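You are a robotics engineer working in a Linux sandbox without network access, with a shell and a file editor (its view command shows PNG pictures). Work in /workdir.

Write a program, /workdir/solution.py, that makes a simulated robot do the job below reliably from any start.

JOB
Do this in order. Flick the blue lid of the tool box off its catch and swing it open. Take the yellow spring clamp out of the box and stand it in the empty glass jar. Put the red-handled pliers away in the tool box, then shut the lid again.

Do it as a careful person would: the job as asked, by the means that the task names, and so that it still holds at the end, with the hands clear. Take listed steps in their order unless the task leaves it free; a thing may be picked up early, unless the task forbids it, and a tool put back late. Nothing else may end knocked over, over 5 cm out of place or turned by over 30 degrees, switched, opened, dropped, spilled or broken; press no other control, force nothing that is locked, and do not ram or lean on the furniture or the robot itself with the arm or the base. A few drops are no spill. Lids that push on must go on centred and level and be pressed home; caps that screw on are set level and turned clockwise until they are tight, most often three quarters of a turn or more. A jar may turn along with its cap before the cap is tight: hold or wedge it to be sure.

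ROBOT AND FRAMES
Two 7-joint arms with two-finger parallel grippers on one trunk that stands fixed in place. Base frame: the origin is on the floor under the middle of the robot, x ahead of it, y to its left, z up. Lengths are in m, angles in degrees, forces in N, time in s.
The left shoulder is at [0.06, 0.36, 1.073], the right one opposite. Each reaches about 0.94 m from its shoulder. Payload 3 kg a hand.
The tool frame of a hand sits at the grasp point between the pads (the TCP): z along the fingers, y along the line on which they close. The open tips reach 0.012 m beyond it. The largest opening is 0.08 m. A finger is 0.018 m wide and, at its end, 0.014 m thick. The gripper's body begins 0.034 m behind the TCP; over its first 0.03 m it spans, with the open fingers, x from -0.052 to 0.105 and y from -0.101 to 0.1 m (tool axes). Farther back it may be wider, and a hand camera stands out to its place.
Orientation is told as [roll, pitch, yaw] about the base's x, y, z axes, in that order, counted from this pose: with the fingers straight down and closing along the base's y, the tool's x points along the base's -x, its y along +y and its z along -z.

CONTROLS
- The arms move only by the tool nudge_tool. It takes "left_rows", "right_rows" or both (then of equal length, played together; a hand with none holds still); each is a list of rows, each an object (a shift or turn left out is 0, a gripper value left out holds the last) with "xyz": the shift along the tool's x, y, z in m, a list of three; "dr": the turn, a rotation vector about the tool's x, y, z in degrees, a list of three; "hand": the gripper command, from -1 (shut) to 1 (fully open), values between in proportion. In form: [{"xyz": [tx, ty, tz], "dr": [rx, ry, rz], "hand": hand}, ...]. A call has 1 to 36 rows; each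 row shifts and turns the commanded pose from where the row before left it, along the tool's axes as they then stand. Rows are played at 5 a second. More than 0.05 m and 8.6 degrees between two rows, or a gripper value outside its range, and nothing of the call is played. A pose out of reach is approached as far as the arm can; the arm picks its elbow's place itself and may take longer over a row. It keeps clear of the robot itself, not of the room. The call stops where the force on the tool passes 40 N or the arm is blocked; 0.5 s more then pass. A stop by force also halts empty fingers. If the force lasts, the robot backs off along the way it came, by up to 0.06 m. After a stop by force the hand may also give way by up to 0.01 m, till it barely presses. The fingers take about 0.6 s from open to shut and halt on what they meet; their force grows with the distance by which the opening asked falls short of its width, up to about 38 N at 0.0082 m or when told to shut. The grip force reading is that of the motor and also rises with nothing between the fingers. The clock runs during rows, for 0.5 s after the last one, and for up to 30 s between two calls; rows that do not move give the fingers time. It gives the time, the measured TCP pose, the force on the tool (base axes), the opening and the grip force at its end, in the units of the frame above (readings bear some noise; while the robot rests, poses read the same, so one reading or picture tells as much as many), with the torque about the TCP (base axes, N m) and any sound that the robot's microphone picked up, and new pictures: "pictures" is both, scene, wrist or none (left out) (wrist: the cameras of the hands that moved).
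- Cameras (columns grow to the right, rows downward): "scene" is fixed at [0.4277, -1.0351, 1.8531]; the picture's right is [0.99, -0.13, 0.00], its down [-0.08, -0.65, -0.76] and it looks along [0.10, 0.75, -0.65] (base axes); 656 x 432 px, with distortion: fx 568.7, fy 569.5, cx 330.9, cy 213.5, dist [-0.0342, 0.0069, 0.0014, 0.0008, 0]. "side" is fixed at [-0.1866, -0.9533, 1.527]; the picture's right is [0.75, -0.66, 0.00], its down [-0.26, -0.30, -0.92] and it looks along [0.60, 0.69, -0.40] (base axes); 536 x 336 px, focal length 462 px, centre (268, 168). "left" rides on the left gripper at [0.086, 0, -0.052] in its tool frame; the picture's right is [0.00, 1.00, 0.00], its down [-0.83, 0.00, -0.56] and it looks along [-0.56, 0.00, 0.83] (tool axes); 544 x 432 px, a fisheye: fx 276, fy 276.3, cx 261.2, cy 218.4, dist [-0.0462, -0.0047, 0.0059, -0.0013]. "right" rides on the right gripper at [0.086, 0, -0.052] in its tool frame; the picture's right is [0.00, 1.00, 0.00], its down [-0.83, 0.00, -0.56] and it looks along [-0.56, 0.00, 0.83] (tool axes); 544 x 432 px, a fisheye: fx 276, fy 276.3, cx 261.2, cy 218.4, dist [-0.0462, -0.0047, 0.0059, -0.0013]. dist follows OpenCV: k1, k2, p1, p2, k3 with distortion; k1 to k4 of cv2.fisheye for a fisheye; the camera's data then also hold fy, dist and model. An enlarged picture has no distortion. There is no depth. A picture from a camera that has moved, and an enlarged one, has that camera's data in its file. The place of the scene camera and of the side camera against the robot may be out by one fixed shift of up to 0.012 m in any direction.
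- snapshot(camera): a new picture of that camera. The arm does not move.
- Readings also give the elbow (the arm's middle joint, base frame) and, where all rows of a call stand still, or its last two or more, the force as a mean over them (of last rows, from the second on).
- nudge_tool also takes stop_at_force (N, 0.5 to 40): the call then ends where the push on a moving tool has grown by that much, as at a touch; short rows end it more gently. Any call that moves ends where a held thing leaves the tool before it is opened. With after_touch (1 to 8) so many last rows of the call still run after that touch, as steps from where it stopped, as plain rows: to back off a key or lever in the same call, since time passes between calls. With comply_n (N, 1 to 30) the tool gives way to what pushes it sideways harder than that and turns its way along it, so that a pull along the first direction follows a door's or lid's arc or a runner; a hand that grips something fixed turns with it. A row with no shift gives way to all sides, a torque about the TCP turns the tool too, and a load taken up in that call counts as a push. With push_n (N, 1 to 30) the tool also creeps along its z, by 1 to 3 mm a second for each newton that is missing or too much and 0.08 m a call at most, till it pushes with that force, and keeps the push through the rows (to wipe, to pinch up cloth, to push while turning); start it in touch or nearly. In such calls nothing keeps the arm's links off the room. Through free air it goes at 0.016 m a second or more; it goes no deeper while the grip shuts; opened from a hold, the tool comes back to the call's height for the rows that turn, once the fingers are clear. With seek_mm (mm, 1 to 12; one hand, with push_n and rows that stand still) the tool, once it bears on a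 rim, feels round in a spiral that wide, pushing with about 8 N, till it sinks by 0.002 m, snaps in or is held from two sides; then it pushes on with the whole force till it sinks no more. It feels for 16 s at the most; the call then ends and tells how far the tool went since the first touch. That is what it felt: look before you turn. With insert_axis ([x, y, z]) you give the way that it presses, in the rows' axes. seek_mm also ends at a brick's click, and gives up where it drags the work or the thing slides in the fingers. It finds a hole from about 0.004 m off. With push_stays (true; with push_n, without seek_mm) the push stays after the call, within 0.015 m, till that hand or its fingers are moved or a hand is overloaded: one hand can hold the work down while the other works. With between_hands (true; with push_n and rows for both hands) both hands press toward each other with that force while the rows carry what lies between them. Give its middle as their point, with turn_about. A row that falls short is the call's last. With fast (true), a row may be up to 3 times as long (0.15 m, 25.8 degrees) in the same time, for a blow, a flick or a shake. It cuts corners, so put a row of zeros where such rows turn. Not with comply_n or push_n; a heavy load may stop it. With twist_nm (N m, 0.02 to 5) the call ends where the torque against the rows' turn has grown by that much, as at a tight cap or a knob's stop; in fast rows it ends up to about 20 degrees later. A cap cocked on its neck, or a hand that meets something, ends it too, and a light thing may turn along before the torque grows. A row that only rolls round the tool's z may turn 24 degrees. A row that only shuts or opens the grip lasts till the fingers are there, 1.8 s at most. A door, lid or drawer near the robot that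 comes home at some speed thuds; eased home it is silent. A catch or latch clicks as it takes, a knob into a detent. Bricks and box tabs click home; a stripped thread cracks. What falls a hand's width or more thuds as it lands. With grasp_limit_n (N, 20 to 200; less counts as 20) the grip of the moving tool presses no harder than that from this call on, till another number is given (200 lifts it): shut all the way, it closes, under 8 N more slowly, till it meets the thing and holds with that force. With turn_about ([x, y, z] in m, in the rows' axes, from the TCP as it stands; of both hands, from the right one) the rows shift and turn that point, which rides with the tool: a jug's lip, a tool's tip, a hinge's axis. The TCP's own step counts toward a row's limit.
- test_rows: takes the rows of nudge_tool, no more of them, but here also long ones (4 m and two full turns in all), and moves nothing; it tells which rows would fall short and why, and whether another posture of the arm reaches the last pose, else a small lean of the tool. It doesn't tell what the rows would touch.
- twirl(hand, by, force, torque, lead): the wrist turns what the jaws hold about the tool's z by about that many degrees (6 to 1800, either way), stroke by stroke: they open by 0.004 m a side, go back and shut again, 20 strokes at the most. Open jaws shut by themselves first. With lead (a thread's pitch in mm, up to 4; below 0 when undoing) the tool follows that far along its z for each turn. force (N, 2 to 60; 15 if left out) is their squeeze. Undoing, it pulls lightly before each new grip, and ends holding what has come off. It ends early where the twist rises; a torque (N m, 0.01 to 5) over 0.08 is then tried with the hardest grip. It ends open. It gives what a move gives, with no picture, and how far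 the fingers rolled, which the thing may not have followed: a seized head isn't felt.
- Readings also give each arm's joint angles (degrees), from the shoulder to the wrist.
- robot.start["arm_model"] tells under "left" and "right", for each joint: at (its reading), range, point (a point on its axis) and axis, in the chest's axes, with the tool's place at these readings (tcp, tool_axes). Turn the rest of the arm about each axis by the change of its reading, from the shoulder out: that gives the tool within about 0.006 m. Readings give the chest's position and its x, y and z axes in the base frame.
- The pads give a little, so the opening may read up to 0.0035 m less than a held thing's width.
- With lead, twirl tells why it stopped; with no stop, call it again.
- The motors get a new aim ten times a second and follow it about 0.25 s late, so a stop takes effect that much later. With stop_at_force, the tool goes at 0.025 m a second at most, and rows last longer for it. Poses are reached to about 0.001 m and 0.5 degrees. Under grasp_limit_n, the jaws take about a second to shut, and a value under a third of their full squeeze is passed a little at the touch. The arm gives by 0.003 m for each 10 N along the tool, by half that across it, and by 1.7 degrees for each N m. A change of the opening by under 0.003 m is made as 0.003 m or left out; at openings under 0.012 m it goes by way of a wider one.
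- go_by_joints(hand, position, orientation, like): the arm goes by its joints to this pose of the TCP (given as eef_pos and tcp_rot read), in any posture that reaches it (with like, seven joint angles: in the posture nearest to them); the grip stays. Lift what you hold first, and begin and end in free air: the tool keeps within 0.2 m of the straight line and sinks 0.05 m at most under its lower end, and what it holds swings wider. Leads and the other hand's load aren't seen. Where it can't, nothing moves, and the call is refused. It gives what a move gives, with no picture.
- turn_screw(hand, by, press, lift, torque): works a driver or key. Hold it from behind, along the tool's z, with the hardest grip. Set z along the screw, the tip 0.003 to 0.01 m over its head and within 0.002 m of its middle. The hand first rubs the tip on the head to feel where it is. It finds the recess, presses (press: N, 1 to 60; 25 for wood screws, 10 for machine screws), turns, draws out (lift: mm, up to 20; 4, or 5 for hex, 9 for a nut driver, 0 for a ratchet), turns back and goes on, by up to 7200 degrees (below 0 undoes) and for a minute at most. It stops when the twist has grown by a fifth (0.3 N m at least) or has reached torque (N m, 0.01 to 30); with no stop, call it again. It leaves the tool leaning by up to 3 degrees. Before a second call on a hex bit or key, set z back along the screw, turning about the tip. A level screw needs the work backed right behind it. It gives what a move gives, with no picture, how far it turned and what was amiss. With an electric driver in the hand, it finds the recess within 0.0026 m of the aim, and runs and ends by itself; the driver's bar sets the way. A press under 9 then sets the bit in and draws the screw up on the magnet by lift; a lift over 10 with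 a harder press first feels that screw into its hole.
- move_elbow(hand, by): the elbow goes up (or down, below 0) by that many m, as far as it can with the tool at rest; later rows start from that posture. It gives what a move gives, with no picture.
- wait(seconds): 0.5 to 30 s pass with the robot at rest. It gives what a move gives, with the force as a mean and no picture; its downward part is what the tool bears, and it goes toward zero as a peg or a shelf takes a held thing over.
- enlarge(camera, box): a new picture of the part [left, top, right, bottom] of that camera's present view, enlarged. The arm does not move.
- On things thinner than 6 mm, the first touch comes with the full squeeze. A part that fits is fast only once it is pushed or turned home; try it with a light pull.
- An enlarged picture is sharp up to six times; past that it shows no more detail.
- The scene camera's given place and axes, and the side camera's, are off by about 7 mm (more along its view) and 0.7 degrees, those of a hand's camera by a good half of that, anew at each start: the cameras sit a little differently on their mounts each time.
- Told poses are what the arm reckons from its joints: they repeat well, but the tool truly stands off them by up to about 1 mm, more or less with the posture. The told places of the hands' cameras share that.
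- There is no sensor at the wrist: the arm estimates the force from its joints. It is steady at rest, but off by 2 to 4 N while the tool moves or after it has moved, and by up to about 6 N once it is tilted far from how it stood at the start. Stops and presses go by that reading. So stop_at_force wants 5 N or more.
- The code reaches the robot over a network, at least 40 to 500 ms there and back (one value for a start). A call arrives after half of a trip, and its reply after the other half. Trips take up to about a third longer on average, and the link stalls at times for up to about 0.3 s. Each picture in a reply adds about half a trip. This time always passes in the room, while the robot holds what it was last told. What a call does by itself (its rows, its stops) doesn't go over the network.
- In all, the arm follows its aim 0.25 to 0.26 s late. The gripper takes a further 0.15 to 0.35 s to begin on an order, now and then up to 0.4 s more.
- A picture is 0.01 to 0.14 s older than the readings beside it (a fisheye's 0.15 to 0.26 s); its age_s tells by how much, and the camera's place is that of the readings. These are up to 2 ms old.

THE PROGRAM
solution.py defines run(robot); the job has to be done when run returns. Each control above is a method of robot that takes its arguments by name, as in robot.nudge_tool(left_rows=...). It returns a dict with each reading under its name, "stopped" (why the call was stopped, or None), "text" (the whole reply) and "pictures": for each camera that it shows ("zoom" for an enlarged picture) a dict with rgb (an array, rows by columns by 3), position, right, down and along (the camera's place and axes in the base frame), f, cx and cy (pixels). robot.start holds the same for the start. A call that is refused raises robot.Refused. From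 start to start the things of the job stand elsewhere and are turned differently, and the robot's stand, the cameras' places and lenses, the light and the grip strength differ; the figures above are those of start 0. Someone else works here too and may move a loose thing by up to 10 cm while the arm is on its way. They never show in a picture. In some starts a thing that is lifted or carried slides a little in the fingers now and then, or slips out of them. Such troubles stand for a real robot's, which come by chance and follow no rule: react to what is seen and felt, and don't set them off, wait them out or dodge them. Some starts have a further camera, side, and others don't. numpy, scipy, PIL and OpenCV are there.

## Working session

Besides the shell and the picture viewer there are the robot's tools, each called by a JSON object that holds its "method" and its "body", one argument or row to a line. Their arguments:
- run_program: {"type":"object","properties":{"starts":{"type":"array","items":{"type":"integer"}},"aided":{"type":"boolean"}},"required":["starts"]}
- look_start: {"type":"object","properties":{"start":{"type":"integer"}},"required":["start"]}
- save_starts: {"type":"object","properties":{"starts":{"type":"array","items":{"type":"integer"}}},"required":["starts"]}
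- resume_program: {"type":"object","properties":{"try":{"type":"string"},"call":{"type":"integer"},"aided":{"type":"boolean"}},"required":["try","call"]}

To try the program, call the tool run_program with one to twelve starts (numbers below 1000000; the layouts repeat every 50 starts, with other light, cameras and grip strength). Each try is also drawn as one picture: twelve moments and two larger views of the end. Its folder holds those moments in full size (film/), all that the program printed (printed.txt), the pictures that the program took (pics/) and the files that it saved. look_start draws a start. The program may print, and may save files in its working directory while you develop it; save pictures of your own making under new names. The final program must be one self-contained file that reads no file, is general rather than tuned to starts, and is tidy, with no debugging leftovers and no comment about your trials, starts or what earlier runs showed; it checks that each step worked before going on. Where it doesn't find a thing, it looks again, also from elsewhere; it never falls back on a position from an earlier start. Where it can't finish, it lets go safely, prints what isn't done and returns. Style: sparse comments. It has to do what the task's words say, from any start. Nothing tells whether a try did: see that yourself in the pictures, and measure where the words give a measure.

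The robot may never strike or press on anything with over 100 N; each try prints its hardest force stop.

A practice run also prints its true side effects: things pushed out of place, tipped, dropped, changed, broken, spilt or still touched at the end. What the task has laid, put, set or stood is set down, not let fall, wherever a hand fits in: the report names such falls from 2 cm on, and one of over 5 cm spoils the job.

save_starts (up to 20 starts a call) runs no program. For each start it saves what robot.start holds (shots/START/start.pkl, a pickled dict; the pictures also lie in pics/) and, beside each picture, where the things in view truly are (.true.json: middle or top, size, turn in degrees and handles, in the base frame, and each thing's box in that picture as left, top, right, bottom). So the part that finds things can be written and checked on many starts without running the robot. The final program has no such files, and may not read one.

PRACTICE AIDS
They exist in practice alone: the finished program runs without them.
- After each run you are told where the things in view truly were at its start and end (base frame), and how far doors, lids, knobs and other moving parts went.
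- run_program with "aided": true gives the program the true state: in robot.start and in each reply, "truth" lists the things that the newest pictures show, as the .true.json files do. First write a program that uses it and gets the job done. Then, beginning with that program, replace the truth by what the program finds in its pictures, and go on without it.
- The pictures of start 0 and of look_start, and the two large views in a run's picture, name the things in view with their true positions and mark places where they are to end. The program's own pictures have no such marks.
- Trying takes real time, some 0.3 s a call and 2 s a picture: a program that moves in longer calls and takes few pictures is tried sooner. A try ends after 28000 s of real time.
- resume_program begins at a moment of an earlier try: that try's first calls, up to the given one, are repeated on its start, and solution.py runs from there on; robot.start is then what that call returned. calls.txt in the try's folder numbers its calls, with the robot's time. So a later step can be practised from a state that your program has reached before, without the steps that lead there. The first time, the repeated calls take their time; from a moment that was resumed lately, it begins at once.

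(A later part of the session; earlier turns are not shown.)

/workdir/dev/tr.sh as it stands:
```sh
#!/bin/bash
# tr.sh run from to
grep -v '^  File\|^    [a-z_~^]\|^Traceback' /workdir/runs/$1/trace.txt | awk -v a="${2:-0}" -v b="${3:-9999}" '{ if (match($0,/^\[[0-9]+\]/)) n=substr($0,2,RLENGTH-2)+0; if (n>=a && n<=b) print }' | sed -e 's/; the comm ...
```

{"method": "run_program", "body": {
  "starts": [0,11,12,13,14,15,16,17,18,19],
  "aided": true
}}

```text
start 0: the program ran to its end; ended at 291 s after 122 calls; force stops 0; side effects: none; picture: runs/032_start0/film.png
truly, at the start (base frame, m): tool box lid middle [0.679, 0.0, 0.987], turned to -0.0 degrees (shut 0.0, open 105.0); preserving jar middle [0.61, -0.373, 0.876], turned -143.0 degrees; pliers middle [0.56, 0.346, 0.828], turned 86.0 degrees; cheese safe right door middle [0.439, 0.57, 1.3], turned to 0.0 degrees (shut 0.0, open 95.0)
truly, at the end (base frame, m): tool box lid middle [0.682, 0.001, 0.987], turned to -0.0 degrees (shut 0.0, open 105.0); spring clamp middle [0.621, -0.391, 0.905], turned -29.0 degrees; preserving jar middle [0.61, -0.373, 0.876], turned -143.0 degrees; pliers middle [0.68, -0.004, 0.832], turned -43.0 degrees; tool box top [0.683, 0.001, 0.824], turned -90.0 degrees; cheese safe right door middle [0.439, 0.57, 1.3], turned to 0.0 degrees (shut 0.0, open 95.0); cheese safe left door middle [0.141, 0.57, 1.3], turned to 0.0 degrees (shut 0.0, open 95.0)
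truly, parts that move: tool box lid turns from 0 (shut) to 105 (open) degrees: -0 at the start, -0 to 104.2 on the way, -0 at the end; cheese safe right door turns from 0 (shut) to 95 (open) degrees: 0 at the start, 0 to 0 on the way, 0 at the end; slow cooker heat dial turns from 210 (shut) to 0 (open) degrees: 210 at the start, 210 to 210 on the way, 210 at the end; jam table spoon drawer slides from 0 (shut) to 352 (open) mm: 0 at the start, 0 to 0 on the way, 0 at the end; left hot plate heat dial turns from 210 (shut) to 0 (open) degrees: 210 at the start, 210 to 210 on the way, 210 at the end; jam table lid drawer slides from 0 (shut) to 352 (open) mm: 0 at the start, 0 to 0 on the way, 0 at the end; raisins tin lid turns from 0 (shut) to 105 (open) degrees: -0 at the start, -0 to -0 on the way, -0 at the end; vanilla tin lid turns from 0 (shut) to 105 (open) degrees: -0 at the start, -0 to -0 on the way, -0 at the end
[70] Trying to put the pliers in the box: the pliers slipped out of the fingers.
[81] Trying to put the pliers in the box: the pliers slipped out of the fingers.
[122] Done.

start 11: the program ran to its end; ended at 191 s after 102 calls; force stops 0; side effects: none; picture: runs/032_start11/film.png
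truly, at the start (base frame, m): tool box lid middle [0.679, 0.0, 0.987], turned to -0.0 degrees (shut 0.0, open 105.0); preserving jar middle [0.56, -0.515, 0.876], turned -161.0 degrees; pliers middle [0.553, 0.396, 0.828], turned -94.0 degrees; cheese safe right door middle [0.439, 0.57, 1.3], turned to 0.0 degrees (shut 0.0, open 95.0)
truly, at the end (base frame, m): tool box lid middle [0.68, 0.001, 0.987], turned to -0.0 degrees (shut 0.0, open 105.0); spring clamp middle [0.565, -0.536, 0.905], turned -90.0 degrees; preserving jar middle [0.56, -0.515, 0.876], turned -161.0 degrees; pliers middle [0.684, -0.008, 0.832], turned 42.0 degrees; tool box top [0.681, 0.001, 0.824], turned -90.0 degrees; cheese safe right door middle [0.439, 0.57, 1.3], turned to 0.0 degrees (shut 0.0, open 95.0)
truly, parts that move: tool box lid turns from 0 (shut) to 105 (open) degrees: -0 at the start, -0 to 105 on the way, -0 at the end; cheese safe right door turns from 0 (shut) to 95 (open) degrees: 0 at the start, 0 to 0 on the way, 0 at the end; slow cooker heat dial turns from 210 (shut) to 0 (open) degrees: 210 at the start, 210 to 210 on the way, 210 at the end; jam table spoon drawer slides from 0 (shut) to 352 (open) mm: 0 at the start, 0 to 0 on the way, 0 at the end; left hot plate heat dial turns from 210 (shut) to 0 (open) degrees: 210 at the start, 210 to 210 on the way, 210 at the end; jam table lid drawer slides from 0 (shut) to 352 (open) mm: 0 at the start, 0 to 0 on the way, 0 at the end; raisins tin lid turns from 0 (shut) to 105 (open) degrees: -0 at the start, -0 to -0 on the way, -0 at the end; vanilla tin lid turns from 0 (shut) to 105 (open) degrees: -0 at the start, -0 to -0 on the way, -0 at the end
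[102] Done.

start 12: the program ran to its end; ended at 137 s after 84 calls; force stops 0; side effects: none; picture: runs/032_start12/film.png
truly, at the start (base frame, m): tool box lid middle [0.679, 0.0, 0.987], turned to -0.0 degrees (shut 0.0, open 105.0); preserving jar middle [0.609, -0.402, 0.876], turned -17.0 degrees; pliers middle [0.65, 0.268, 0.828], turned -173.0 degrees; cheese safe right door middle [0.439, 0.57, 1.3], turned to 0.0 degrees (shut 0.0, open 95.0)
truly, at the end (base frame, m): tool box lid middle [0.842, 0.0, 1.038], turned to 103.7 degrees (shut 0.0, open 105.0); spring clamp middle [0.613, -0.423, 0.904], turned -63.0 degrees; preserving jar middle [0.609, -0.403, 0.876], turned -16.0 degrees; pliers middle [0.717, 0.262, 0.828], turned 150.0 degrees; tool box top [0.669, 0.0, 0.824], turned -90.0 degrees; cheese safe right door middle [0.439, 0.57, 1.3], turned to 0.0 degrees (shut 0.0, open 95.0)
truly, parts that move: tool box lid turns from 0 (shut) to 105 (open) degrees: -0 at the start, -0 to 103.7 on the way, 103.7 at the end; cheese safe right door turns from 0 (shut) to 95 (open) degrees: 0 at the start, 0 to 0 on the way, 0 at the end; cheese safe left door turns from 0 (shut) to 95 (open) degrees: 0 at the start, 0 to 0 on the way, 0 at the end; slow cooker heat dial turns from 210 (shut) to 0 (open) degrees: 210 at the start, 210 to 210 on the way, 210 at the end; jam table spoon drawer slides from 0 (shut) to 352 (open) mm: 0 at the start, 0 to 0 on the way, 0 at the end; left hot plate heat dial turns from 210 (shut) to 0 (open) degrees: 210 at the start, 210 to 210 on the way, 210 at the end; jam table lid drawer slides from 0 (shut) to 352 (open) mm: 0 at the start, 0 to 0 on the way, 0 at the end; raisins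 tin lid turns from 0 (shut) to 105 (open) degrees: -0 at the start, -0 to -0 on the way, -0 at the end
[73] Trying to put the pliers in the box: no arm can get there without touching something.
[75] Trying to put the pliers in the box: no arm can get there without touching something.
[77] Trying to put the pliers in the box: no arm can get there without touching something.
[79] Trying to put the pliers in the box: no arm can get there without touching something.
[81] Trying to put the pliers in the box: no arm can get there without touching something.
[83] Trying to put the pliers in the box: no arm can get there without touching something.
[84] Not done: put the pliers in the box, shut the lid.

start 13: the program ran to its end; ended at 252 s after 104 calls; force stops 0; side effects: none; picture: runs/032_start13/film.png
truly, at the start (base frame, m): tool box lid middle [0.679, 0.0, 0.987], turned to -0.0 degrees (shut 0.0, open 105.0); preserving jar middle [0.65, -0.498, 0.876], turned 87.0 degrees; pliers middle [0.572, 0.462, 0.828], turned -86.0 degrees; cheese safe right door middle [0.439, 0.57, 1.3], turned to 0.0 degrees (shut 0.0, open 95.0)
truly, at the end (base frame, m): tool box lid middle [0.679, 0.001, 0.987], turned to -0.0 degrees (shut 0.0, open 105.0); spring clamp middle [0.66, -0.517, 0.905], turned -68.0 degrees; preserving jar middle [0.65, -0.498, 0.876], turned 87.0 degrees; pliers middle [0.693, -0.001, 0.832], turned 137.0 degrees; tool box top [0.68, 0.001, 0.824], turned -91.0 degrees; cheese safe right door middle [0.439, 0.57, 1.3], turned to 0.0 degrees (shut 0.0, open 95.0); cheese safe left door middle [0.141, 0.57, 1.3], turned to 0.0 degrees (shut 0.0, open 95.0); wheel of hard cheese middle [0.26, 0.69, 1.096],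 turned 180.0 degrees
truly, parts that move: tool box lid turns from 0 (shut) to 105 (open) degrees: -0 at the start, -0 to 105 on the way, -0 at the end; cheese safe right door turns from 0 (shut) to 95 (open) degrees: 0 at the start, 0 to 0 on the way, 0 at the end; left hot plate heat dial turns from 210 (shut) to 0 (open) degrees: 210 at the start, 210 to 210 on the way, 210 at the end; raisins tin lid turns from 0 (shut) to 105 (open) degrees: -0 at the start, -0 to -0 on the way, -0 at the end; vanilla tin lid turns from 0 (shut) to 105 (open) degrees: -0 at the start, -0 to -0 on the way, -0 at the end; cinnamon tin lid turns from 0 (shut) to 105 (open) degrees: -0 at the start, -0 to -0 on the way, -0 at the end; cheese safe left door turns from 0 (shut) to 95 (open) degrees: 0 at the start, 0 to 0 on the way, 0 at the end; slow cooker heat dial turns from 210 (shut) to 0 (open) degrees: 210 at the start, 210 to 210 on the way, 210 at the end
[104] Done.

start 14: the program ran to its end; ended at 189 s after 104 calls; force stops 0; side effects: none; picture: runs/032_start14/film.png
truly, at the start (base frame, m): tool box lid middle [0.629, 0.0, 0.987], turned to -0.0 degrees (shut 0.0, open 105.0); preserving jar middle [0.569, -0.436, 0.876], turned 176.0 degrees; pliers middle [0.617, 0.355, 0.828], turned -27.0 degrees; cheese safe right door middle [0.389, 0.57, 1.3], turned to 0.0 degrees (shut 0.0, open 95.0)
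truly, at the end (base frame, m): tool box lid middle [0.632, 0.001, 0.987], turned to -0.0 degrees (shut 0.0, open 105.0); spring clamp middle [0.58, -0.455, 0.904], turned -49.0 degrees; preserving jar middle [0.569, -0.437, 0.876], turned 177.0 degrees; pliers middle [0.626, 0.002, 0.832], turned -43.0 degrees; cheese safe right door middle [0.389, 0.57, 1.3], turned to 0.0 degrees (shut 0.0, open 95.0)
truly, parts that move: tool box lid turns from 0 (shut) to 105 (open) degrees: -0 at the start, -0 to 105 on the way, -0 at the end; cheese safe right door turns from 0 (shut) to 95 (open) degrees: 0 at the start, 0 to 0 on the way, 0 at the end; jam table spoon drawer slides from 0 (shut) to 352 (open) mm: 0 at the start, 0 to 0 on the way, 0 at the end; left hot plate heat dial turns from 210 (shut) to 0 (open) degrees: 210 at the start, 210 to 210 on the way, 210 at the end; jam table lid drawer slides from 0 (shut) to 352 (open) mm: 0 at the start, 0 to 0 on the way, 0 at the end; cinnamon tin lid turns from 0 (shut) to 105 (open) degrees: -0 at the start, -0 to -0 on the way, -0 at the end; slow cooker heat dial turns from 210 (shut) to 0 (open) degrees: 210 at the start, 210 to 210 on the way, 210 at the end; jam table band drawer slides from 0 (shut) to 352 (open) mm: 0 at the start, 0 to 0 on the way, 0 at the end
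[66] Trying to put the pliers in the box: the pliers slipped out of the fingers.
[104] Done.

start 15: the program ran to its end; ended at 224 s after 109 calls; force stops 0; side effects: none; picture: runs/032_start15/film.png
truly, at the start (base frame, m): tool box lid middle [0.679, 0.0, 0.987], turned to -0.0 degrees (shut 0.0, open 105.0); preserving jar middle [0.639, -0.367, 0.876], turned 96.0 degrees; pliers middle [0.55, 0.444, 0.828], turned -111.0 degrees; cheese safe right door middle [0.439, 0.57, 1.3], turned to 0.0 degrees (shut 0.0, open 95.0)
truly, at the end (base frame, m): tool box lid middle [0.679, 0.0, 0.987], turned to -0.0 degrees (shut 0.0, open 105.0); spring clamp middle [0.647, -0.385, 0.905], turned -96.0 degrees; preserving jar middle [0.638, -0.366, 0.876], turned 96.0 degrees; pliers middle [0.692, 0.001, 0.832], turned 137.0 degrees; tool box top [0.68, 0.0, 0.824], turned -90.0 degrees; cheese safe right door middle [0.439, 0.57, 1.3], turned to 0.0 degrees (shut 0.0, open 95.0); cheese safe left door middle [0.141, 0.57, 1.3], turned to 0.0 degrees (shut 0.0, open 95.0); wheel of hard cheese middle [0.26, 0.69, 1.096], turned 180.0 degrees
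truly, parts that move: tool box lid turns from 0 (shut) to 105 (open) degrees: -0 at the start, -0 to 105 on the way, -0 at the end; cheese safe right door turns from 0 (shut) to 95 (open) degrees: 0 at the start, 0 to 0 on the way, 0 at the end; jam table spoon drawer slides from 0 (shut) to 352 (open) mm: 0 at the start, 0 to 0 on the way, 0 at the end; left hot plate heat dial turns from 210 (shut) to 0 (open) degrees: 210 at the start, 210 to 210 on the way, 210 at the end; raisins tin lid turns from 0 (shut) to 105 (open) degrees: -0 at the start, -0 to -0 on the way, -0 at the end; vanilla tin lid turns from 0 (shut) to 105 (open) degrees: -0 at the start, -0 to -0 on the way, -0 at the end; poppy tin lid turns from 0 (shut) to 105 (open) degrees: -0 at the start, -0 to -0 on the way, -0 at the end; cheese safe left door turns from 0 (shut) to 95 (open) degrees: 0 at the start, 0 to 0 on the way, 0 at the end
[109] Done.

start 16: the program ran to its end; ended at 194 s after 103 calls; force stops 0; side effects: none; picture: runs/032_start16/film.png
truly, at the start (base frame, m): tool box lid middle [0.679, 0.0, 0.987], turned to -0.0 degrees (shut 0.0, open 105.0); preserving jar middle [0.624, -0.536, 0.876], turned -126.0 degrees; pliers middle [0.576, 0.408, 0.828], turned 89.0 degrees; cheese safe right door middle [0.439, 0.57, 1.3], turned to 0.0 degrees (shut 0.0, open 95.0)
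truly, at the end (base frame, m): tool box lid middle [0.681, 0.0, 0.987], turned to -0.0 degrees (shut 0.0, open 105.0); spring clamp middle [0.63, -0.557, 0.904], turned -77.0 degrees; preserving jar middle [0.624, -0.537, 0.876], turned -126.0 degrees; pliers middle [0.692, -0.008, 0.832], turned 44.0 degrees; tool box top [0.682, 0.0, 0.824], turned -90.0 degrees; cheese safe right door middle [0.439, 0.57, 1.3], turned to 0.0 degrees (shut 0.0, open 95.0); cheese safe left door middle [0.141, 0.57, 1.3], turned to 0.0 degrees (shut 0.0, open 95.0); wheel of hard cheese middle [0.26, 0.69, 1.096], turned 180.0 degrees
truly, parts that move: tool box lid turns from 0 (shut) to 105 (open) degrees: -0 at the start, -0 to 104.7 on the way, -0 at the end; cheese safe right door turns from 0 (shut) to 95 (open) degrees: 0 at the start, 0 to 0 on the way, 0 at the end; left hot plate heat dial turns from 210 (shut) to 0 (open) degrees: 210 at the start, 210 to 210 on the way, 210 at the end; raisins tin lid turns from 0 (shut) to 105 (open) degrees: -0 at the start, -0 to -0 on the way, -0 at the end; vanilla tin lid turns from 0 (shut) to 105 (open) degrees: -0 at the start, -0 to -0 on the way, -0 at the end; poppy tin lid turns from 0 (shut) to 105 (open) degrees: -0 at the start, -0 to -0 on the way, -0 at the end; cheese safe left door turns from 0 (shut) to 95 (open) degrees: 0 at the start, 0 to 0 on the way, 0 at the end; right hot plate heat dial turns from 210 (shut) to 0 (open) degrees: 210 at the start, 210 to 210 on the way, 210 at the end
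[103] Done.

start 17: the program ran to its end; ended at 203 s after 110 calls; force stops 0; side effects: none; picture: runs/032_start17/film.png
truly, at the start (base frame, m): tool box lid middle [0.679, 0.0, 0.987], turned to -0.0 degrees (shut 0.0, open 105.0); preserving jar middle [0.557, -0.28, 0.876], turned -76.0 degrees; pliers middle [0.649, 0.424, 0.828], turned 42.0 degrees; cheese safe right door middle [0.439, 0.57, 1.3], turned to 0.0 degrees (shut 0.0, open 95.0)
truly, at the end (base frame, m): tool box lid middle [0.681, -0.001, 0.987], turned to -0.0 degrees (shut 0.0, open 105.0); spring clamp middle [0.572, -0.296, 0.904], turned -61.0 degrees; preserving jar middle [0.557, -0.281, 0.876], turned -76.0 degrees; pliers middle [0.676, -0.006, 0.832], turned -44.0 degrees; tool box top [0.682, -0.001, 0.824], turned -89.0 degrees; cheese safe right door middle [0.439, 0.57, 1.3], turned to 0.0 degrees (shut 0.0, open 95.0); cheese safe left door middle [0.141, 0.57, 1.3], turned to 0.0 degrees (shut 0.0, open 95.0); wheel of hard cheese middle [0.26, 0.69, 1.096], turned -180.0 degrees
truly, parts that move: tool box lid turns from 0 (shut) to 105 (open) degrees: -0 at the start, -0 to 105 on the way, -0 at the end; cheese safe right door turns from 0 (shut) to 95 (open) degrees: 0 at the start, 0 to 0 on the way, 0 at the end; cheese safe left door turns from 0 (shut) to 95 (open) degrees: 0 at the start, 0 to 0 on the way, 0 at the end; slow cooker heat dial turns from 210 (shut) to 0 (open) degrees: 210 at the start, 210 to 210 on the way, 210 at the end; jam table spoon drawer slides from 0 (shut) to 352 (open) mm: 0 at the start, 0 to 0 on the way, 0 at the end; left hot plate heat dial turns from 210 (shut) to 0 (open) degrees: 210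 at the start, 210 to 210 on the way, 210 at the end; jam table lid drawer slides from 0 (shut) to 352 (open) mm: 0 at the start, 0 to 0 on the way, 0 at the end; raisins tin lid turns from 0 (shut) to 105 (open) degrees: -0 at the start, -0 to -0 on the way, -0 at the end
[72] Trying to put the pliers in the box: the fingers missed the pliers.
[110] Done.

start 18: the program ran to its end; ended at 157 s after 91 calls; force stops 0; side effects: pliers was let fall 5 cm into its place; picture: runs/032_start18/film.png
truly, at the start (base frame, m): tool box lid middle [0.629, 0.0, 0.987], turned to -0.0 degrees (shut 0.0, open 105.0); preserving jar middle [0.614, -0.291, 0.876], turned 82.0 degrees; pliers middle [0.584, 0.522, 0.828], turned -146.0 degrees; cheese safe right door middle [0.389, 0.57, 1.3], turned to 0.0 degrees (shut 0.0, open 95.0)
truly, at the end (base frame, m): tool box lid middle [0.793, 0.002, 1.037], turned to 105.0 degrees (shut 0.0, open 105.0); spring clamp middle [0.629, -0.307, 0.905], turned -42.0 degrees; preserving jar middle [0.614, -0.291, 0.876], turned 82.0 degrees; pliers middle [0.611, 0.01, 0.832], turned 172.0 degrees; tool box top [0.618, -0.001, 0.824], turned -89.0 degrees; cheese safe right door middle [0.389, 0.57, 1.3], turned to 0.0 degrees (shut 0.0, open 95.0); 500 g brass weight middle [0.73, 0.452, 0.847], turned -90.0 degrees; 200 g brass weight middle [0.73, 0.514, 0.84], turned -90.0 degrees
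truly, parts that move: tool box lid turns from 0 (shut) to 105 (open) degrees: -0 at the start, -0 to 105 on the way, 105 at the end; cheese safe right door turns from 0 (shut) to 95 (open) degrees: 0 at the start, 0 to 0 on the way, 0 at the end; left hot plate heat dial turns from 210 (shut) to 0 (open) degrees: 210 at the start, 210 to 210 on the way, 210 at the end; raisins tin lid turns from 0 (shut) to 105 (open) degrees: -0 at the start, -0 to -0 on the way, -0 at the end; vanilla tin lid turns from 0 (shut) to 105 (open) degrees: -0 at the start, -0 to -0 on the way, -0 at the end; poppy tin lid turns from 0 (shut) to 105 (open) degrees: -0 at the start, -0 to -0 on the way, -0 at the end; slow cooker heat dial turns from 210 (shut) to 0 (open) degrees: 210 at the start, 210 to 210 on the way, 210 at the end; right hot plate heat dial turns from 210 (shut) to 0 (open) degrees: 210 at the start, 210 to 210 on the way, 210 at the end
[77] Trying to put the pliers in the box: no arm can get there without touching something.
[79] Trying to put the pliers in the box: no arm can get there without touching something.
[81] Trying to put the pliers in the box: no arm can get there without touching something.
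[83] Trying to put the pliers in the box: no arm can get there without touching something.
[85] Trying to put the pliers in the box: no arm can get there without touching something.
[87] Trying to put the pliers in the box: no arm can get there without touching something.
[91] Not done: put the pliers in the box, shut the lid.

start 19: the program ran to its end; ended at 241 s after 132 calls; force stops 0; side effects: none; picture: runs/032_start19/film.png
truly, at the start (base frame, m): tool box lid middle [0.729, 0.0, 0.987], turned to -0.0 degrees (shut 0.0, open 105.0); preserving jar middle [0.627, -0.386, 0.876], turned 107.0 degrees; pliers middle [0.702, 0.262, 0.828], turned 1.0 degrees; cheese safe right door middle [0.489, 0.57, 1.3], turned to 0.0 degrees (shut 0.0, open 95.0)
truly, at the end (base frame, m): tool box lid middle [0.73, -0.001, 0.987], turned to -0.0 degrees (shut 0.0, open 105.0); spring clamp middle [0.622, -0.407, 0.905], turned -115.0 degrees; preserving jar middle [0.627, -0.386, 0.876], turned 107.0 degrees; pliers middle [0.731, -0.008, 0.832], turned -43.0 degrees; cheese safe left door middle [0.191, 0.57, 1.3], turned to 0.0 degrees (shut 0.0, open 95.0); cheese safe right door middle [0.489, 0.57, 1.3], turned to 0.0 degrees (shut 0.0, open 95.0)
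truly, parts that move: tool box lid turns from 0 (shut) to 105 (open) degrees: -0 at the start, -0 to 104.8 on the way, -0 at the end; cheese safe right door turns from 0 (shut) to 95 (open) degrees: 0 at the start, 0 to 0 on the way, 0 at the end; cheese safe left door turns from 0 (shut) to 95 (open) degrees: 0 at the start, 0 to 0 on the way, 0 at the end; jam table spoon drawer slides from 0 (shut) to 352 (open) mm: 0 at the start, 0 to 0 on the way, 0 at the end; left hot plate heat dial turns from 210 (shut) to 0 (open) degrees: 210 at the start, 210 to 210 on the way, 210 at the end; jam table lid drawer slides from 0 (shut) to 352 (open) mm: 0 at the start, 0 to 0 on the way, 0 at the end; raisins tin lid turns from 0 (shut) to 105 (open) degrees: -0 at the start, -0 to -0 on the way, -0 at the end; vanilla tin lid turns from 0 (shut) to 105 (open) degrees: -0 at the start, -0 to -0 on the way, -0 at the end
[132] Done.
```

```bash
cd /workdir; W=230 dev/tr.sh 032_start12 55 75; echo ------------; W=230 dev/tr.sh 032_start18 54 91
```

```text
[55] nudge right t=94.5 [0.598, -0.4062, 0.959] [-0.9, -60.1, 16.2] F [0.9, -1.2, 4.5] op 0.0799 0.0 q [84, 55, -89, 148, 139, 63, -111]
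[56] nudge right t=95.8 [0.5433, -0.4203, 0.9663] [-1.0, -60.1, 16.2] F [0.8, -0.4, 3.5] op 0.0799 0.1 q [90, 54, -97, 157, 137, 66, -113]
[57] look right clamp: [0.613, -0.423, 0.904] yaw=-63.0 tilt=91 foot=[0.826, 0.982]; jar: [0.609, -0.403, 0.876] yaw=-16.0 tilt=0 foot=[0.82, 0.932]
 > standing_match 14 [] 0.6589546
[58] nudge right t=98.3 [0.5433, -0.4199, 1.0862] [-1.8, -60.4, 16.9] F [1.0, -0.6, 3.1] op 0.0799 0.0 q [100, 60, -117, 155, 119, 67, -98]
== stow_pliers
== locate
[59] nudge right t=101.2 [0.4173, -0.4004, 1.3298] [-0.1, -0.4, -0.1] F [-0.2, 0.5, 0.2] op 0.0799 0.1 q [92, 55, -141, 108, 35, 116, -47]
[60] nudge right t=102.0 [0.4208, -0.3996, 1.3297] [-0.1, 0.5, 0.0] F [-1.5, 0.7, 0.9] op 0.0799 0.1 q [91, 54, -140, 106, 35, 116, -46]
 travel right [ 94. 53. -141. 107. 33. 114. -45.] True
[61] go_by left t=104.3 [0.5309, 0.2797, 1.2259] [9.3, -1.9, -9.8] F [-0.7, 0.1, -0.1] op 0.0799 0.1 q [-8, -17, 18, 114, -4, 80, 1]
[62] go_by left t=105.7 [0.6186, 0.38, 1.1204] [0.0, 0.1, 0.3] F [-1.4, 0.0, 0.1] op 0.0799 0.1 q [-2, 0, 0, 111, 0, 69, -2]
 travel left [ 3. 0. -5. 111. 0. 69. -2.] True
[63] look left 
 > find_lying 15 ['pliers'] (([ 0.6458, 0.2585, 187.75 ]), (0.73365474))
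== hover
== draw_aside
== hover
[64] nudge left t=110.5 [0.6903, 0.2649, 0.9962] [-0.1, -0.1, -82.6] F [-0.6, 0.2, 0.0] op 0.0799 0.1 q [4, 20, 5, 104, -2, 57, -73]
 travel left [ 1. 20. 8. 104. -3. 57. -71.] True
[65] nudge left t=112.3 [0.6904, 0.2651, 0.996] [-0.2, -0.1, -82.1] F [-1.1, 0.4, -1.1] op 0.0201 0.0 q [4, 20, 5, 104, -2, 57, -72]
[66] look left 
 > find_lying 16 ['pliers'] (([ 0.6477, 0.2617, 187.5 ]), (0.87888503))
[67] nudge left t=113.5 [0.6917, 0.2676, 0.9465] [-0.2, -0.1, -82.6] F [-0.4, -0.7, 0.5] op 0.0201 0.1 q [4, 23, 5, 106, -2, 51, -73]
[68] look left 
 > find_lying 17 ['pliers'] (([ 0.6478, 0.2603, 187. ]), (0.83845675))
[69] nudge left t=115.9 [0.6927, 0.2663, 0.8619] [-0.2, -0.1, -82.7] F [-0.9, -0.3, -0.6] op 0.0201 0.0 q [4, 31, 4, 107, -3, 42, -72]
[70] nudge left t=117.7 [0.6929, 0.2659, 0.8481] [0.2, -0.1, -83.1] F [-1.4, 1.9, 1.4] op 0.0201 0.0 q [4, 33, 4, 107, -4, 40, -72] stopped in row 6 (left hand): the force on the tool changed by as much as was asked; the commanded
[71] nudge left t=119.2 [0.692, 0.2663, 0.9877] [0.1, -0.1, -83.1] F [-0.3, 0.3, 0.1] op 0.0201 0.0 q [3, 20, 6, 104, -2, 56, -73]
== locate
[72] nudge left t=122.8 [0.6196, 0.2598, 1.1197] [0.2, 0.1, 0.5] F [0.4, 1.0, -0.2] op 0.0201 0.1 q [9, 2, 1, 109, 0, 69, 11]
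 travel left [ 10. 2. 0. 109. -0. 69. 10.] True
[73] look left lid: [0.842, 0.0, 1.038] now=103.7; pliers: [0.717, 0.262, 0.828] yaw=150.0 tilt=1 foot=[0.818, 0.837]
 > find_lying 18 ['pliers'] (([ 0.7049, 0.2541, 150.875 ]), (0.7128284))
== hover
== draw_aside
== hover
Trying to put the pliers in the box: no arm can get there without touching something.
== stow_pliers
== locate
[74] nudge left t=125.0 [0.6197, 0.2599, 1.1198] [0.1, 0.2, 0.3] F [0.0, 0.5, 0.3] op 0.0201 0.0 q [9, 2, 1, 109, 0, 69, 10]
 travel left [ 9. 2. 1. 109. -0. 69. 10.] True
[75] look left 
 > find_lying 19 ['pliers'] (([ 0.705 , 0.2543, 151.25 ]), (0.6667768))
== hover
== draw_aside
== hover
Trying to put the pliers in the box: no arm can get there without touching something.
== stow_pliers
== locate
------------
[54] nudge right t=92.5 [0.6085, -0.2974, 0.9692] [-1.3, -71.3, 46.7] F [-0.4, 0.6, 0.6] op 0.0799 0.0 q [44, 8, -48, 141, 117, 57, -146]
[55] nudge right t=94.4 [0.6083, -0.2975, 0.9687] [-1.2, -71.2, 46.6] F [0.2, 0.0, 0.7] op 0.0551 33.5 q [44, 8, -48, 141, 117, 57, -146]
[56] nudge right t=96.0 [0.6085, -0.2975, 0.9581] [-1.3, -71.3, 46.6] F [-1.2, -0.3, 1.8] op 0.0551 33.6 q [43, 10, -48, 141, 118, 59, -147] stopped in row 4 (right hand): the force on the tool changed by as much as was asked; the
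[57] nudge right t=99.1 [0.6085, -0.2975, 0.9578] [-1.3, -71.2, 46.6] F [-0.7, -0.6, 1.8] op 0.0795 0.1 q [43, 10, -48, 141, 118, 59, -147]
[58] nudge right t=100.5 [0.5677, -0.3372, 0.9651] [-1.4, -71.3, 46.6] F [0.7, 0.8, 1.9] op 0.0795 0.1 q [40, 2, -51, 147, 110, 58, -149]
[59] look right clamp: [0.629, -0.307, 0.905] yaw=-42.0 tilt=90 foot=[0.827, 0.982]
 > standing_match 15 [] 0.54991174
[60] nudge right t=103.1 [0.5675, -0.3378, 1.0851] [-1.5, -71.2, 46.7] F [-0.2, -0.3, 1.3] op 0.0795 0.1 q [38, -22, -44, 147, 93, 37, -131]
== stow_pliers
== locate
[61] nudge right t=106.7 [0.3388, -0.4008, 1.3298] [-0.4, 0.0, 44.9] F [0.4, -0.6, 1.1] op 0.0795 0.0 q [-5, -44, -2, 119, -1, 104, -52]
 travel right [ -4. -43. -2. 118. -2. 105. -51.] True
[62] nudge left t=108.8 [0.5694, 0.3789, 1.1193] [0.0, 0.1, 0.0] F [-1.7, -0.4, -1.4] op 0.0799 0.0 q [-2, -8, 0, 121, 0, 68, -2]
 travel left [ -2. -9. -0. 121. -0. 68. -2.] True
[63] look left 
 > find_lying 16 ['pliers'] (([ 0.5819, 0.5126, 213.75 ]), (0.95699847))
== hover
[64] go_by left t=111.9 [0.5398, 0.3631, 1.1325] [-9.1, -13.8, 12.9] F [-1.0, -2.4, 0.7] op 0.0799 0.0 q [-28, -24, 24, 136, 21, 53, -4]
[65] go_by left t=113.5 [0.5036, 0.4281, 1.0752] [-5.9, -24.4, 32.1] F [-0.5, -0.7, 0.4] op 0.0799 0.1 q [-54, -39, 48, 152, 42, 37, -6]
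[66] go_by left t=114.9 [0.5215, 0.4065, 1.0532] [-4.9, -31.6, 38.0] F [-1.6, -1.5, -0.2] op 0.0799 0.0 q [-69, -56, 69, 151, 65, 38, -10]
[67] go_by left t=116.4 [0.5239, 0.4571, 0.9505] [0.2, -35.2, 43.6] F [-2.5, -0.3, 1.2] op 0.0799 0.1 q [-86, -74, 92, 150, 93, 42, -16]
 travel left [-86. -78. 91. 150. 94. 45. -16.] True
[68] look left 
 > find_lying 17 ['pliers'] (([ 0.5797, 0.5087, 213.75 ]), (0.8087398))
[69] nudge left t=118.8 [0.5791, 0.5087, 0.8864] [0.1, -20.0, 43.8] F [-2.5, -0.3, 0.7] op 0.0799 0.1 q [-110, -71, 98, 133, 88, 52, -20]
[70] look left 
 > find_lying 18 ['pliers'] (([ 0.5821, 0.5104, 213.375 ]), (0.82673603))
[71] nudge left t=120.7 [0.582, 0.5107, 0.8642] [0.0, -20.1, 43.4] F [-1.8, -0.8, -0.2] op 0.0799 0.1 q [-112, -72, 102, 132, 91, 50, -22]
[72] nudge left t=122.5 [0.5818, 0.5108, 0.8364] [0.0, -20.1, 43.4] F [-0.3, -0.7, 0.2] op 0.0799 0.1 q [-114, -73, 105, 131, 95, 48, -23]
[73] nudge left t=124.4 [0.5817, 0.5107, 0.8364] [0.0, -20.1, 43.4] F [-0.4, -0.9, 0.3] op 0.05 33.7 q [-114, -73, 105, 131, 95, 48, -23]
[74] nudge left t=127.1 [0.5236, 0.4557, 0.9513] [0.0, -34.9, 43.3] F [-2.1, -2.0, -2.8] op 0.05 34.1 q [-86, -74, 91, 150, 92, 41, -17]
[75] look left pliers: [0.526, 0.469, 0.945] yaw=-147.0 tilt=14 foot=[0.917, 0.974]
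 > find_held 19 ['pliers'] (([ 0.0139, 0.0006, -0.0045]), ([33.25, 2.25, -0. ]), (0.6460613877402411))
== aim_at_box
[76] nudge left t=132.2 [0.6137, -0.0034, 1.0604] [0.0, -0.1, 0.6] F [-1.1, 0.3, -3.8] op 0.0485 28.0 q [-90, -59, 92, 88, 59, 89, 3]
 travel left [-90. -58. 93. 88. 58. 88. 4.] True
[77] look left pliers: [0.62, 0.004, 1.048] yaw=173.0 tilt=22 foot=[1.008, 1.088]
 > fit_box 20 [] (([0.6173, 0.0004, 0.8209]), (104.99181783333879), (0.7361111111111112))
== lay_on_counter
Trying to put the pliers in the box: no arm can get there without touching something.
== stow_pliers
== aim_at_box
[78] nudge left t=133.5 [0.6124, -0.0001, 1.0604] [0.1, -0.1, 0.6] F [-1.3, -0.5, -2.7] op 0.0485 28.7 q [-90, -59, 92, 89, 59, 89, 3]
 travel left [-90. -59. 92. 89. 59. 89. 3.] True
[79] look left pliers: [0.619, 0.008, 1.048] yaw=173.0 tilt=22 foot=[1.008, 1.088]
 > fit_box 21 [] (([0.6176, 0.0018, 0.8083]), (104.97890873236244), (0.7142857142857143))
== lay_on_counter
Trying to put the pliers in the box: no arm can get there without touching something.
== stow_pliers
== aim_at_box
[80] nudge left t=134.7 [0.6132, 0.0023, 1.0595] [0.1, -0.1, 0.7] F [-2.2, -0.8, -2.2] op 0.0485 28.6 q [-90, -59, 92, 89, 59, 88, 2]
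 travel left [-90. -59. 92. 89. 59. 89. 3.] True
[81] look left pliers: [0.62, 0.01, 1.047] yaw=173.0 tilt=22 foot=[1.007, 1.087]
 > fit_box 22 [] (([0.6172, 0.0019, 0.7385]), (104.99252489769039), (0.7681159420289855))
== lay_on_counter
Trying to put the pliers in the box: no arm can get there without touching something.
== stow_pliers
== aim_at_box
[82] nudge left t=135.9 [0.6132, 0.0022, 1.06] [0.1, -0.1, 0.6] F [-2.1, -0.6, -2.2] op 0.0485 28.2 q [-90, -59, 92, 89, 59, 88, 2]
 travel left [-90. -59. 92. 89. 59. 89. 3.] True
[83] look left pliers: [0.62, 0.01, 1.048] yaw=173.0 tilt=22 foot=[1.007, 1.088]
 > fit_box 23 [] (([0.6171, 0.0021, 0.7405]), (104.9896663077737), (0.7391304347826086))
== lay_on_counter
Trying to put the pliers in the box: no arm can get there without touching something.
== stow_pliers
== aim_at_box
[84] nudge left t=137.0 [0.6132, 0.0022, 1.0599] [0.1, -0.1, 0.6] F [-2.3, -0.6, -2.3] op 0.0485 29.0 q [-90, -59, 92, 89, 59, 88, 2]
 travel left [-90. -59. 92. 89. 59. 89. 3.] True
[85] look left 
 > fit_box 24 [] (([0.6172, 0.002 , 0.7965]), (104.96734387584253), (0.782608695652174))
== lay_on_counter
Trying to put the pliers in the box: no arm can get there without touching something.
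== stow_pliers
== aim_at_box
[86] nudge left t=138.2 [0.6132, 0.0022, 1.0599] [0.1, -0.1, 0.6] F [-2.2, -0.7, -2.2] op 0.0485 28.5 q [-90, -59, 92, 89, 59, 88, 2]
 travel left [-90. -59. 92. 89. 59. 89. 3.] True
[87] look left 
 > fit_box 25 [] (([0.6172, 0.0016, 0.7177]), (105.01722768050118), (0.7536231884057971))
== lay_on_counter
Trying to put the pliers in the box: no arm can get there without touching something.
== let_go
== lay_on_counter
[88] nudge left t=146.2 [0.6126, 0.0027, 0.8933] [-0.1, 0.3, 0.8] F [-1.0, -0.8, -3.1] op 0.0485 28.8 q [-91, -68, 104, 97, 69, 75, -2] stopped in row 36 (left hand): the force on the tool changed by as much as was asked; the comm
[89] nudge left t=148.2 [0.6124, 0.0023, 0.8935] [-0.1, 0.2, 0.7] F [-0.9, -1.0, -1.1] op 0.0795 0.0 q [-91, -68, 104, 97, 69, 75, -2]
[90] nudge left t=153.5 [0.6133, 0.0023, 1.0131] [-0.1, 0.2, 0.7] F [-0.1, -0.3, -0.6] op 0.0795 0.0 q [-90, -60, 96, 93, 60, 84, 2]
[91] nudge left t=156.7 [0.4982, 0.3996, 1.2002] [-0.2, -0.1, 45.1] F [1.5, -1.9, 0.0] op 0.0795 0.1 q [-87, -53, 54, 119, 41, 96, 4]
 travel left [-86. -52. 55. 119. 40. 96. 4.] True
Not done: put the pliers in the box, shut the lid.
```

View /workdir/runs/032_start12/film.png

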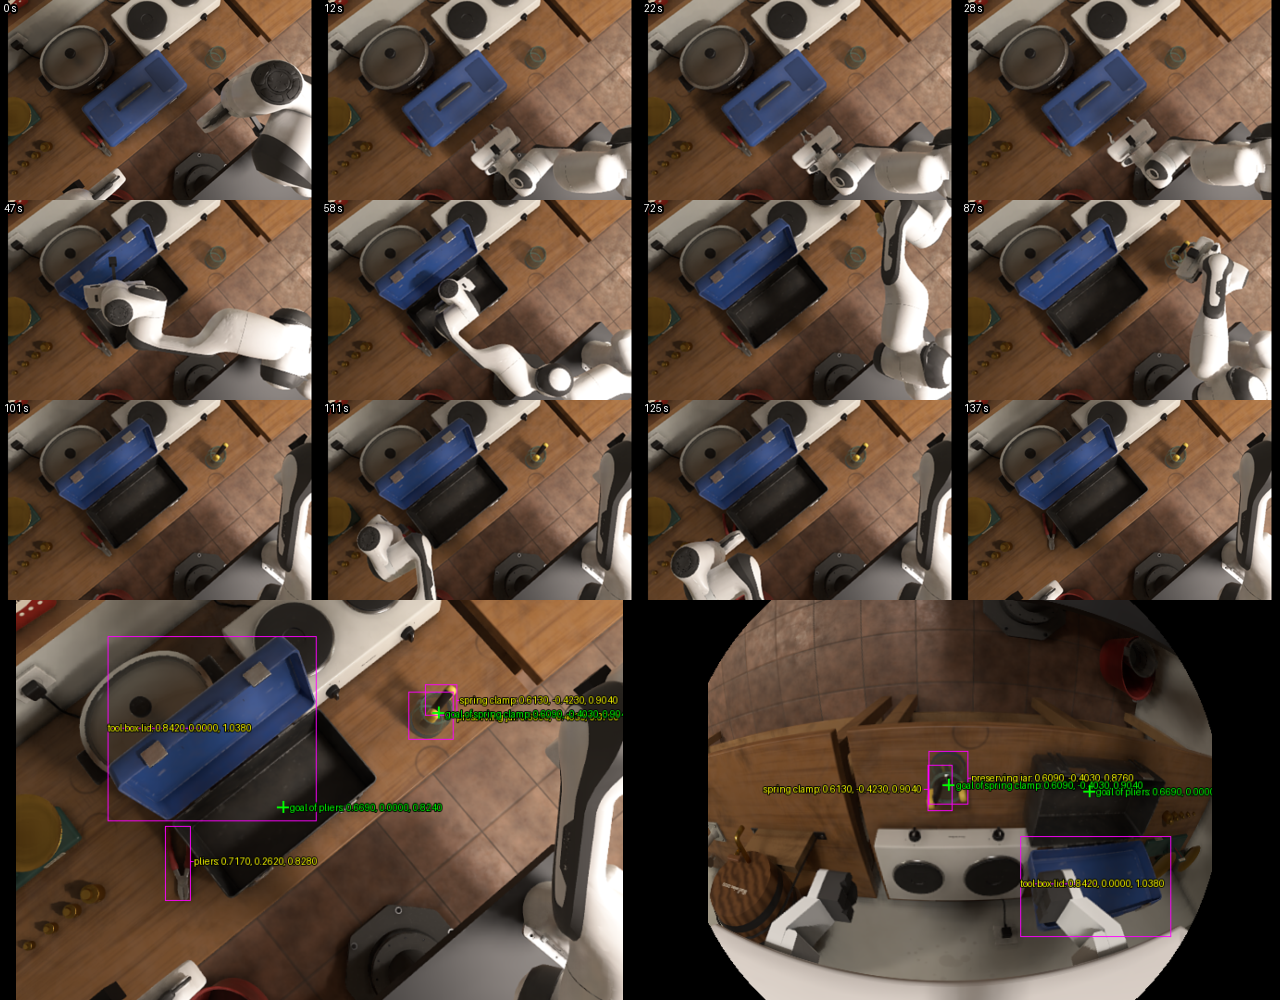

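```bash
cd /workdir; cat dev/logs.py; sed -n 1,80p dev/env.py; cat dev/held.py | head -60; W=200 dev/tr.sh 032_start0 64 84 | grep -v travel
```

```text
exec(open('/workdir/dev/env.py').read())
def load_log(run):
    d=glob.glob(f'/workdir/runs/{run}*')[0] if not run.startswith('/') else run
    L=pickle.load(open(d+'/log.pkl','rb')); V={}; C=[]
    for e in L:
        if e[0]=='view':
            i=e[2]; p=dict(i['picture']); p['rgb']=cv2.imdecode(p['rgb'],1)
            v=View(p,i['mount']); v.mask_gripper(i['pose'],i['opening']); v.pose=i['pose']; v.truth=i['truth']; v.opening=i['opening']; v.picture=p; v.mount=i['mount']; v.side=i['side']; V[e[1]]=v
        else: C.append(e)
    return V,C
def true_box(T):
    l=T['tool box lid']; ax=l['axis']; yaw=np.degrees(np.arctan2(-ax[0],ax[1])); c=place([*l['pivot'][:2],yaw],[-0.106,0,0])
    return np.array([*c[:2],yaw]),l['now']
import pickle,json,glob,sys,time
for f in sorted(glob.glob('/workdir/src/[0-8]*.py')): exec(compile(open(f).read(),f,'exec'))
np.set_printoptions(precision=4,suppress=True,linewidth=200)
def loadpic(path):
    p=json.load(open(path.replace('.png','.json'))); p['rgb']=cv2.imread(path)[...,::-1].copy(); return p
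def start(s): return pickle.load(open(f'/workdir/shots/{s}/start.pkl','rb'))
def mounts(s):
    st=start(s); return {h:find_mount(st['pictures'][h],st[h+'_opening'])[0] for h in HANDS}
def rect(v,o,ex,ey,ru,rv,res,gain=1,step=0.01):
    us=np.arange(ru[0],ru[1],res*np.sign(ru[1]-ru[0])); vs=np.arange(rv[0],rv[1],res*np.sign(rv[1]-rv[0]))
    g=np.array(o)+us[None,:,None]*np.array(ex)+vs[:,None,None]*np.array(ey)
    uv=v.project(g).astype(np.float32)
    im=cv2.remap(v.rgb,uv[...,0],uv[...,1],cv2.INTER_CUBIC)
    im=np.clip(255*(im[...,::-1]/255.*gain)**0.7,0,255).astype(np.uint8).copy()
    U=[(i,a) for a in np.arange(-1,1.5,step) for i in [np.abs(us-a).argmin()] if abs(us[i]-a)<res]
    V=[(i,a) for a in np.arange(-1,1.5,step) for i in [np.abs(vs-a).argmin()] if abs(vs[i]-a)<res]
    for i,a in U:
        cv2.putText(im,'%d'%round(a*1000),(int(i)-10,12),0,0.33,(0,255,255))
        for j,b in V: im[j,i]=(0,255,255)
    for j,b in V: cv2.putText(im,'%d'%round(b*1000),(1,int(j)+4),0,0.33,(0,255,255))
    return im
def stack(ims,cols=1):
    h=max(i.shape[0] for i in ims); w=max(i.shape[1] for i in ims)
    if cols==1: return np.vstack([np.pad(i,((0,0),(0,w-i.shape[1]),(0,0))) for i in ims])
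    ims=[np.pad(i,((0,h-i.shape[0]),(0,w-i.shape[1]),(0,0))) for i in ims]
    ims+=[np.zeros_like(ims[0])]*(-len(ims)%cols)
    return np.vstack([np.hstack(ims[i:i+cols]) for i in range(0,len(ims),cols)])
def tool_pose(view):
    """tool pose from the told camera place"""
    R=view.axes.T@CAMERA_AXES
    u,_,v=np.linalg.svd(R); R=u@v
    return view.position-R@CAMERA_PLACE,R
_m={}
def wview(path,s,opening=0.08):
    h='left' if 'left' in path else 'right'
    if s not in _m: _m[s]=mounts(s)
    p=loadpic(path); pose=tool_pose(View(p)); v=View(p,_m[s][h]); v.mask_gripper(pose,opening); v.pose=pose; return v
def draw(v,pts=None,scale=2,gain=1.0,mask=False,col=(0,255,0),im=None):
    if im is None:
        im=np.clip(255*(v.rgb[...,::-1]/255.*gain)**0.7,0,255).astype(np.uint8)
        if mask: im=(im*(0.5+0.5*v.open[...,None])).astype(np.uint8)
        im=cv2.resize(im,None,fx=scale,fy=scale,interpolation=cv2.INTER_CUBIC)
    if pts is not None:
        for u in v.project(np.reshape(pts,(-1,3))):
            if np.abs(u).max()<2000: cv2.circle(im,tuple(((u+0.5)*scale-0.5).round().astype(int).tolist()),1,col,-1)
    return im
def things(s,cam='scene'):
    d=json.load(open(f'/workdir/shots/{s}/pics/000_{cam}.true.json'))
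    L=d if isinstance(d,list) else [v for v in d.values() if isinstance(v,list)][0]
    return {t['name']:t for t in L}
def all_things(s):
    T={}
    for cam in ('side','scene','left','right'):
        try: T.update(things(s,cam))
        except FileNotFoundError: pass
    return T
def start_box(s):
    l=all_things(s)['tool box lid']; ax=l['axis']; yaw=np.degrees(np.arctan2(-ax[0],ax[1])); c=place([*l['pivot'][:2],yaw],[-0.106,0,0]); return np.array([*c[:2],yaw])
exec(open('/workdir/dev/logs.py').read())
def load_held(path='/tmp/held.pkl'):
    D=pickle.load(open(path,'rb'))
    for d in D:
        i=d['view']; v=View(i['picture'],i['mount']); v.mask_gripper(i['pose'],i['opening']); v.pose=i['pose']; v.opening=i['opening']; v.truth=i['truth']; d['view']=v
    return D
[64] look left 
 > find_lying 16 ['pliers'] (([ 0.5538, 0.3502, 86.5 ]), (0.98626894))
[65] nudge left t=152.1 [0.5537, 0.3494, 0.8842] [-0.1, 0.1, 86.3] F [0.0, -0.5, 0.1] op 0.0799 0.0 q [-98, -54, 98, 133, 67, 61, 44]
[66] look left 
 > find_lying 17 ['pliers'] (([ 0.5532, 0.3504, 86.5 ]), (0.986187))
[67] nudge left t=154.5 [0.5528, 0.3505, 0.8619] [-0.1, 0.1, 86.3] F [-0.5, -0.1, 0.9] op 0.0799 0.2 q [-100, -55, 102, 133, 69, 59, 43]
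[68] nudge left t=156.8 [0.553, 0.3496, 0.8337] [-0.1, 0.0, 86.2] F [0.3, 1.0, 1.1] op 0.0799 0.0 q [-102, -56, 106, 132, 72, 57, 42]
[69] nudge left t=159.3 [0.5531, 0.3496, 0.8339] [-0.1, 0.0, 86.3] F [0.3, 0.9, 1.2] op 0.0483 37.7 q [-102, -56, 106, 132, 72, 57, 42]
[70] nudge left t=160.9 [0.553, 0.3501, 0.879] [-0.2, 0.0, 86.2] F [-0.3, -0.7, -0.8] op 0.0382 0.0 q [-98, -54, 99, 133, 67, 60, 44] stopped in row 4 (left hand): the held thing left the tool
Trying to put the pliers in the box: the pliers slipped out of the fingers.
== stow_pliers
== locate
[71] nudge left t=165.2 [0.5616, 0.3805, 1.1199] [0.0, -0.1, -0.2] F [-0.5, 0.4, -0.1] op 0.0 27.2 q [-83, -34, 68, 121, 32, 76, -27]
[72] look left pliers: [0.56, 0.347, 0.828] yaw=86.0 tilt=1 foot=[0.818, 0.837]
 > find_lying 18 ['pliers'] (([ 0.5525, 0.3504, 85.75 ]), (0.9577051))
== hover
[73] nudge left t=171.0 [0.5524, 0.3501, 0.9739] [-0.1, 0.1, 85.9] F [-0.8, -0.2, -0.4] op 0.0 27.1 q [-91, -54, 84, 132, 59, 71, 47]
[74] nudge left t=173.2 [0.5526, 0.3504, 0.9741] [-0.1, 0.1, 85.8] F [-0.3, -0.4, -0.2] op 0.0801 0.0 q [-91, -54, 84, 131, 58, 71, 46]
[75] look left 
 > find_lying 19 ['pliers'] (([ 0.5538, 0.3509, 85.75 ]), (0.98715806))
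[76] nudge left t=176.1 [0.5534, 0.3514, 0.8842] [-0.1, 0.2, 85.8] F [-1.0, -0.6, 1.1] op 0.0801 0.0 q [-98, -56, 98, 133, 68, 62, 43]
[77] look left 
 > find_lying 20 ['pliers'] (([ 0.553 , 0.3509, 85.75 ]), (0.9865784))
[78] nudge left t=178.4 [0.5524, 0.351, 0.8623] [-0.1, 0.1, 85.8] F [0.0, -0.7, 0.5] op 0.0801 0.0 q [-100, -56, 101, 133, 70, 60, 42]
[79] nudge left t=180.7 [0.5526, 0.3505, 0.8343] [-0.1, 0.1, 85.8] F [-0.3, -2.3, 0.9] op 0.0801 0.0 q [-102, -58, 106, 132, 74, 58, 40]
[80] nudge left t=183.1 [0.5526, 0.3505, 0.8343] [-0.1, 0.2, 85.8] F [0.1, -2.1, 1.0] op 0.0483 37.3 q [-102, -58, 106, 132, 74, 58, 41]
[81] nudge left t=186.1 [0.5527, 0.3513, 0.9742] [-0.2, 0.2, 85.8] F [-0.7, 0.4, -0.2] op 0.0282 0.0 q [-91, -54, 84, 132, 58, 71, 46] heard: thud stopped in row 10 (left hand): the held thing left th
Trying to put the pliers in the box: the pliers slipped out of the fingers.
== stow_pliers
== locate
[82] nudge left t=190.4 [0.5611, 0.3802, 1.1194] [0.0, -0.1, -0.4] F [-0.4, 0.1, -2.0] op 0.0 29.8 q [-82, -34, 68, 121, 32, 76, -28]
[83] look left pliers: [0.558, 0.376, 0.828] yaw=107.0 tilt=1 foot=[0.818, 0.837]
 > find_lying 21 ['pliers'] (([ 0.5468, 0.3749, 102.125 ]), (0.96459377))
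== hover
[84] nudge left t=196.5 [0.5464, 0.3748, 0.9739] [0.0, 0.0, 102.2] F [1.0, -0.2, 0.4] op 0.0 29.6 q [-93, -56, 83, 132, 60, 73, 59]
```

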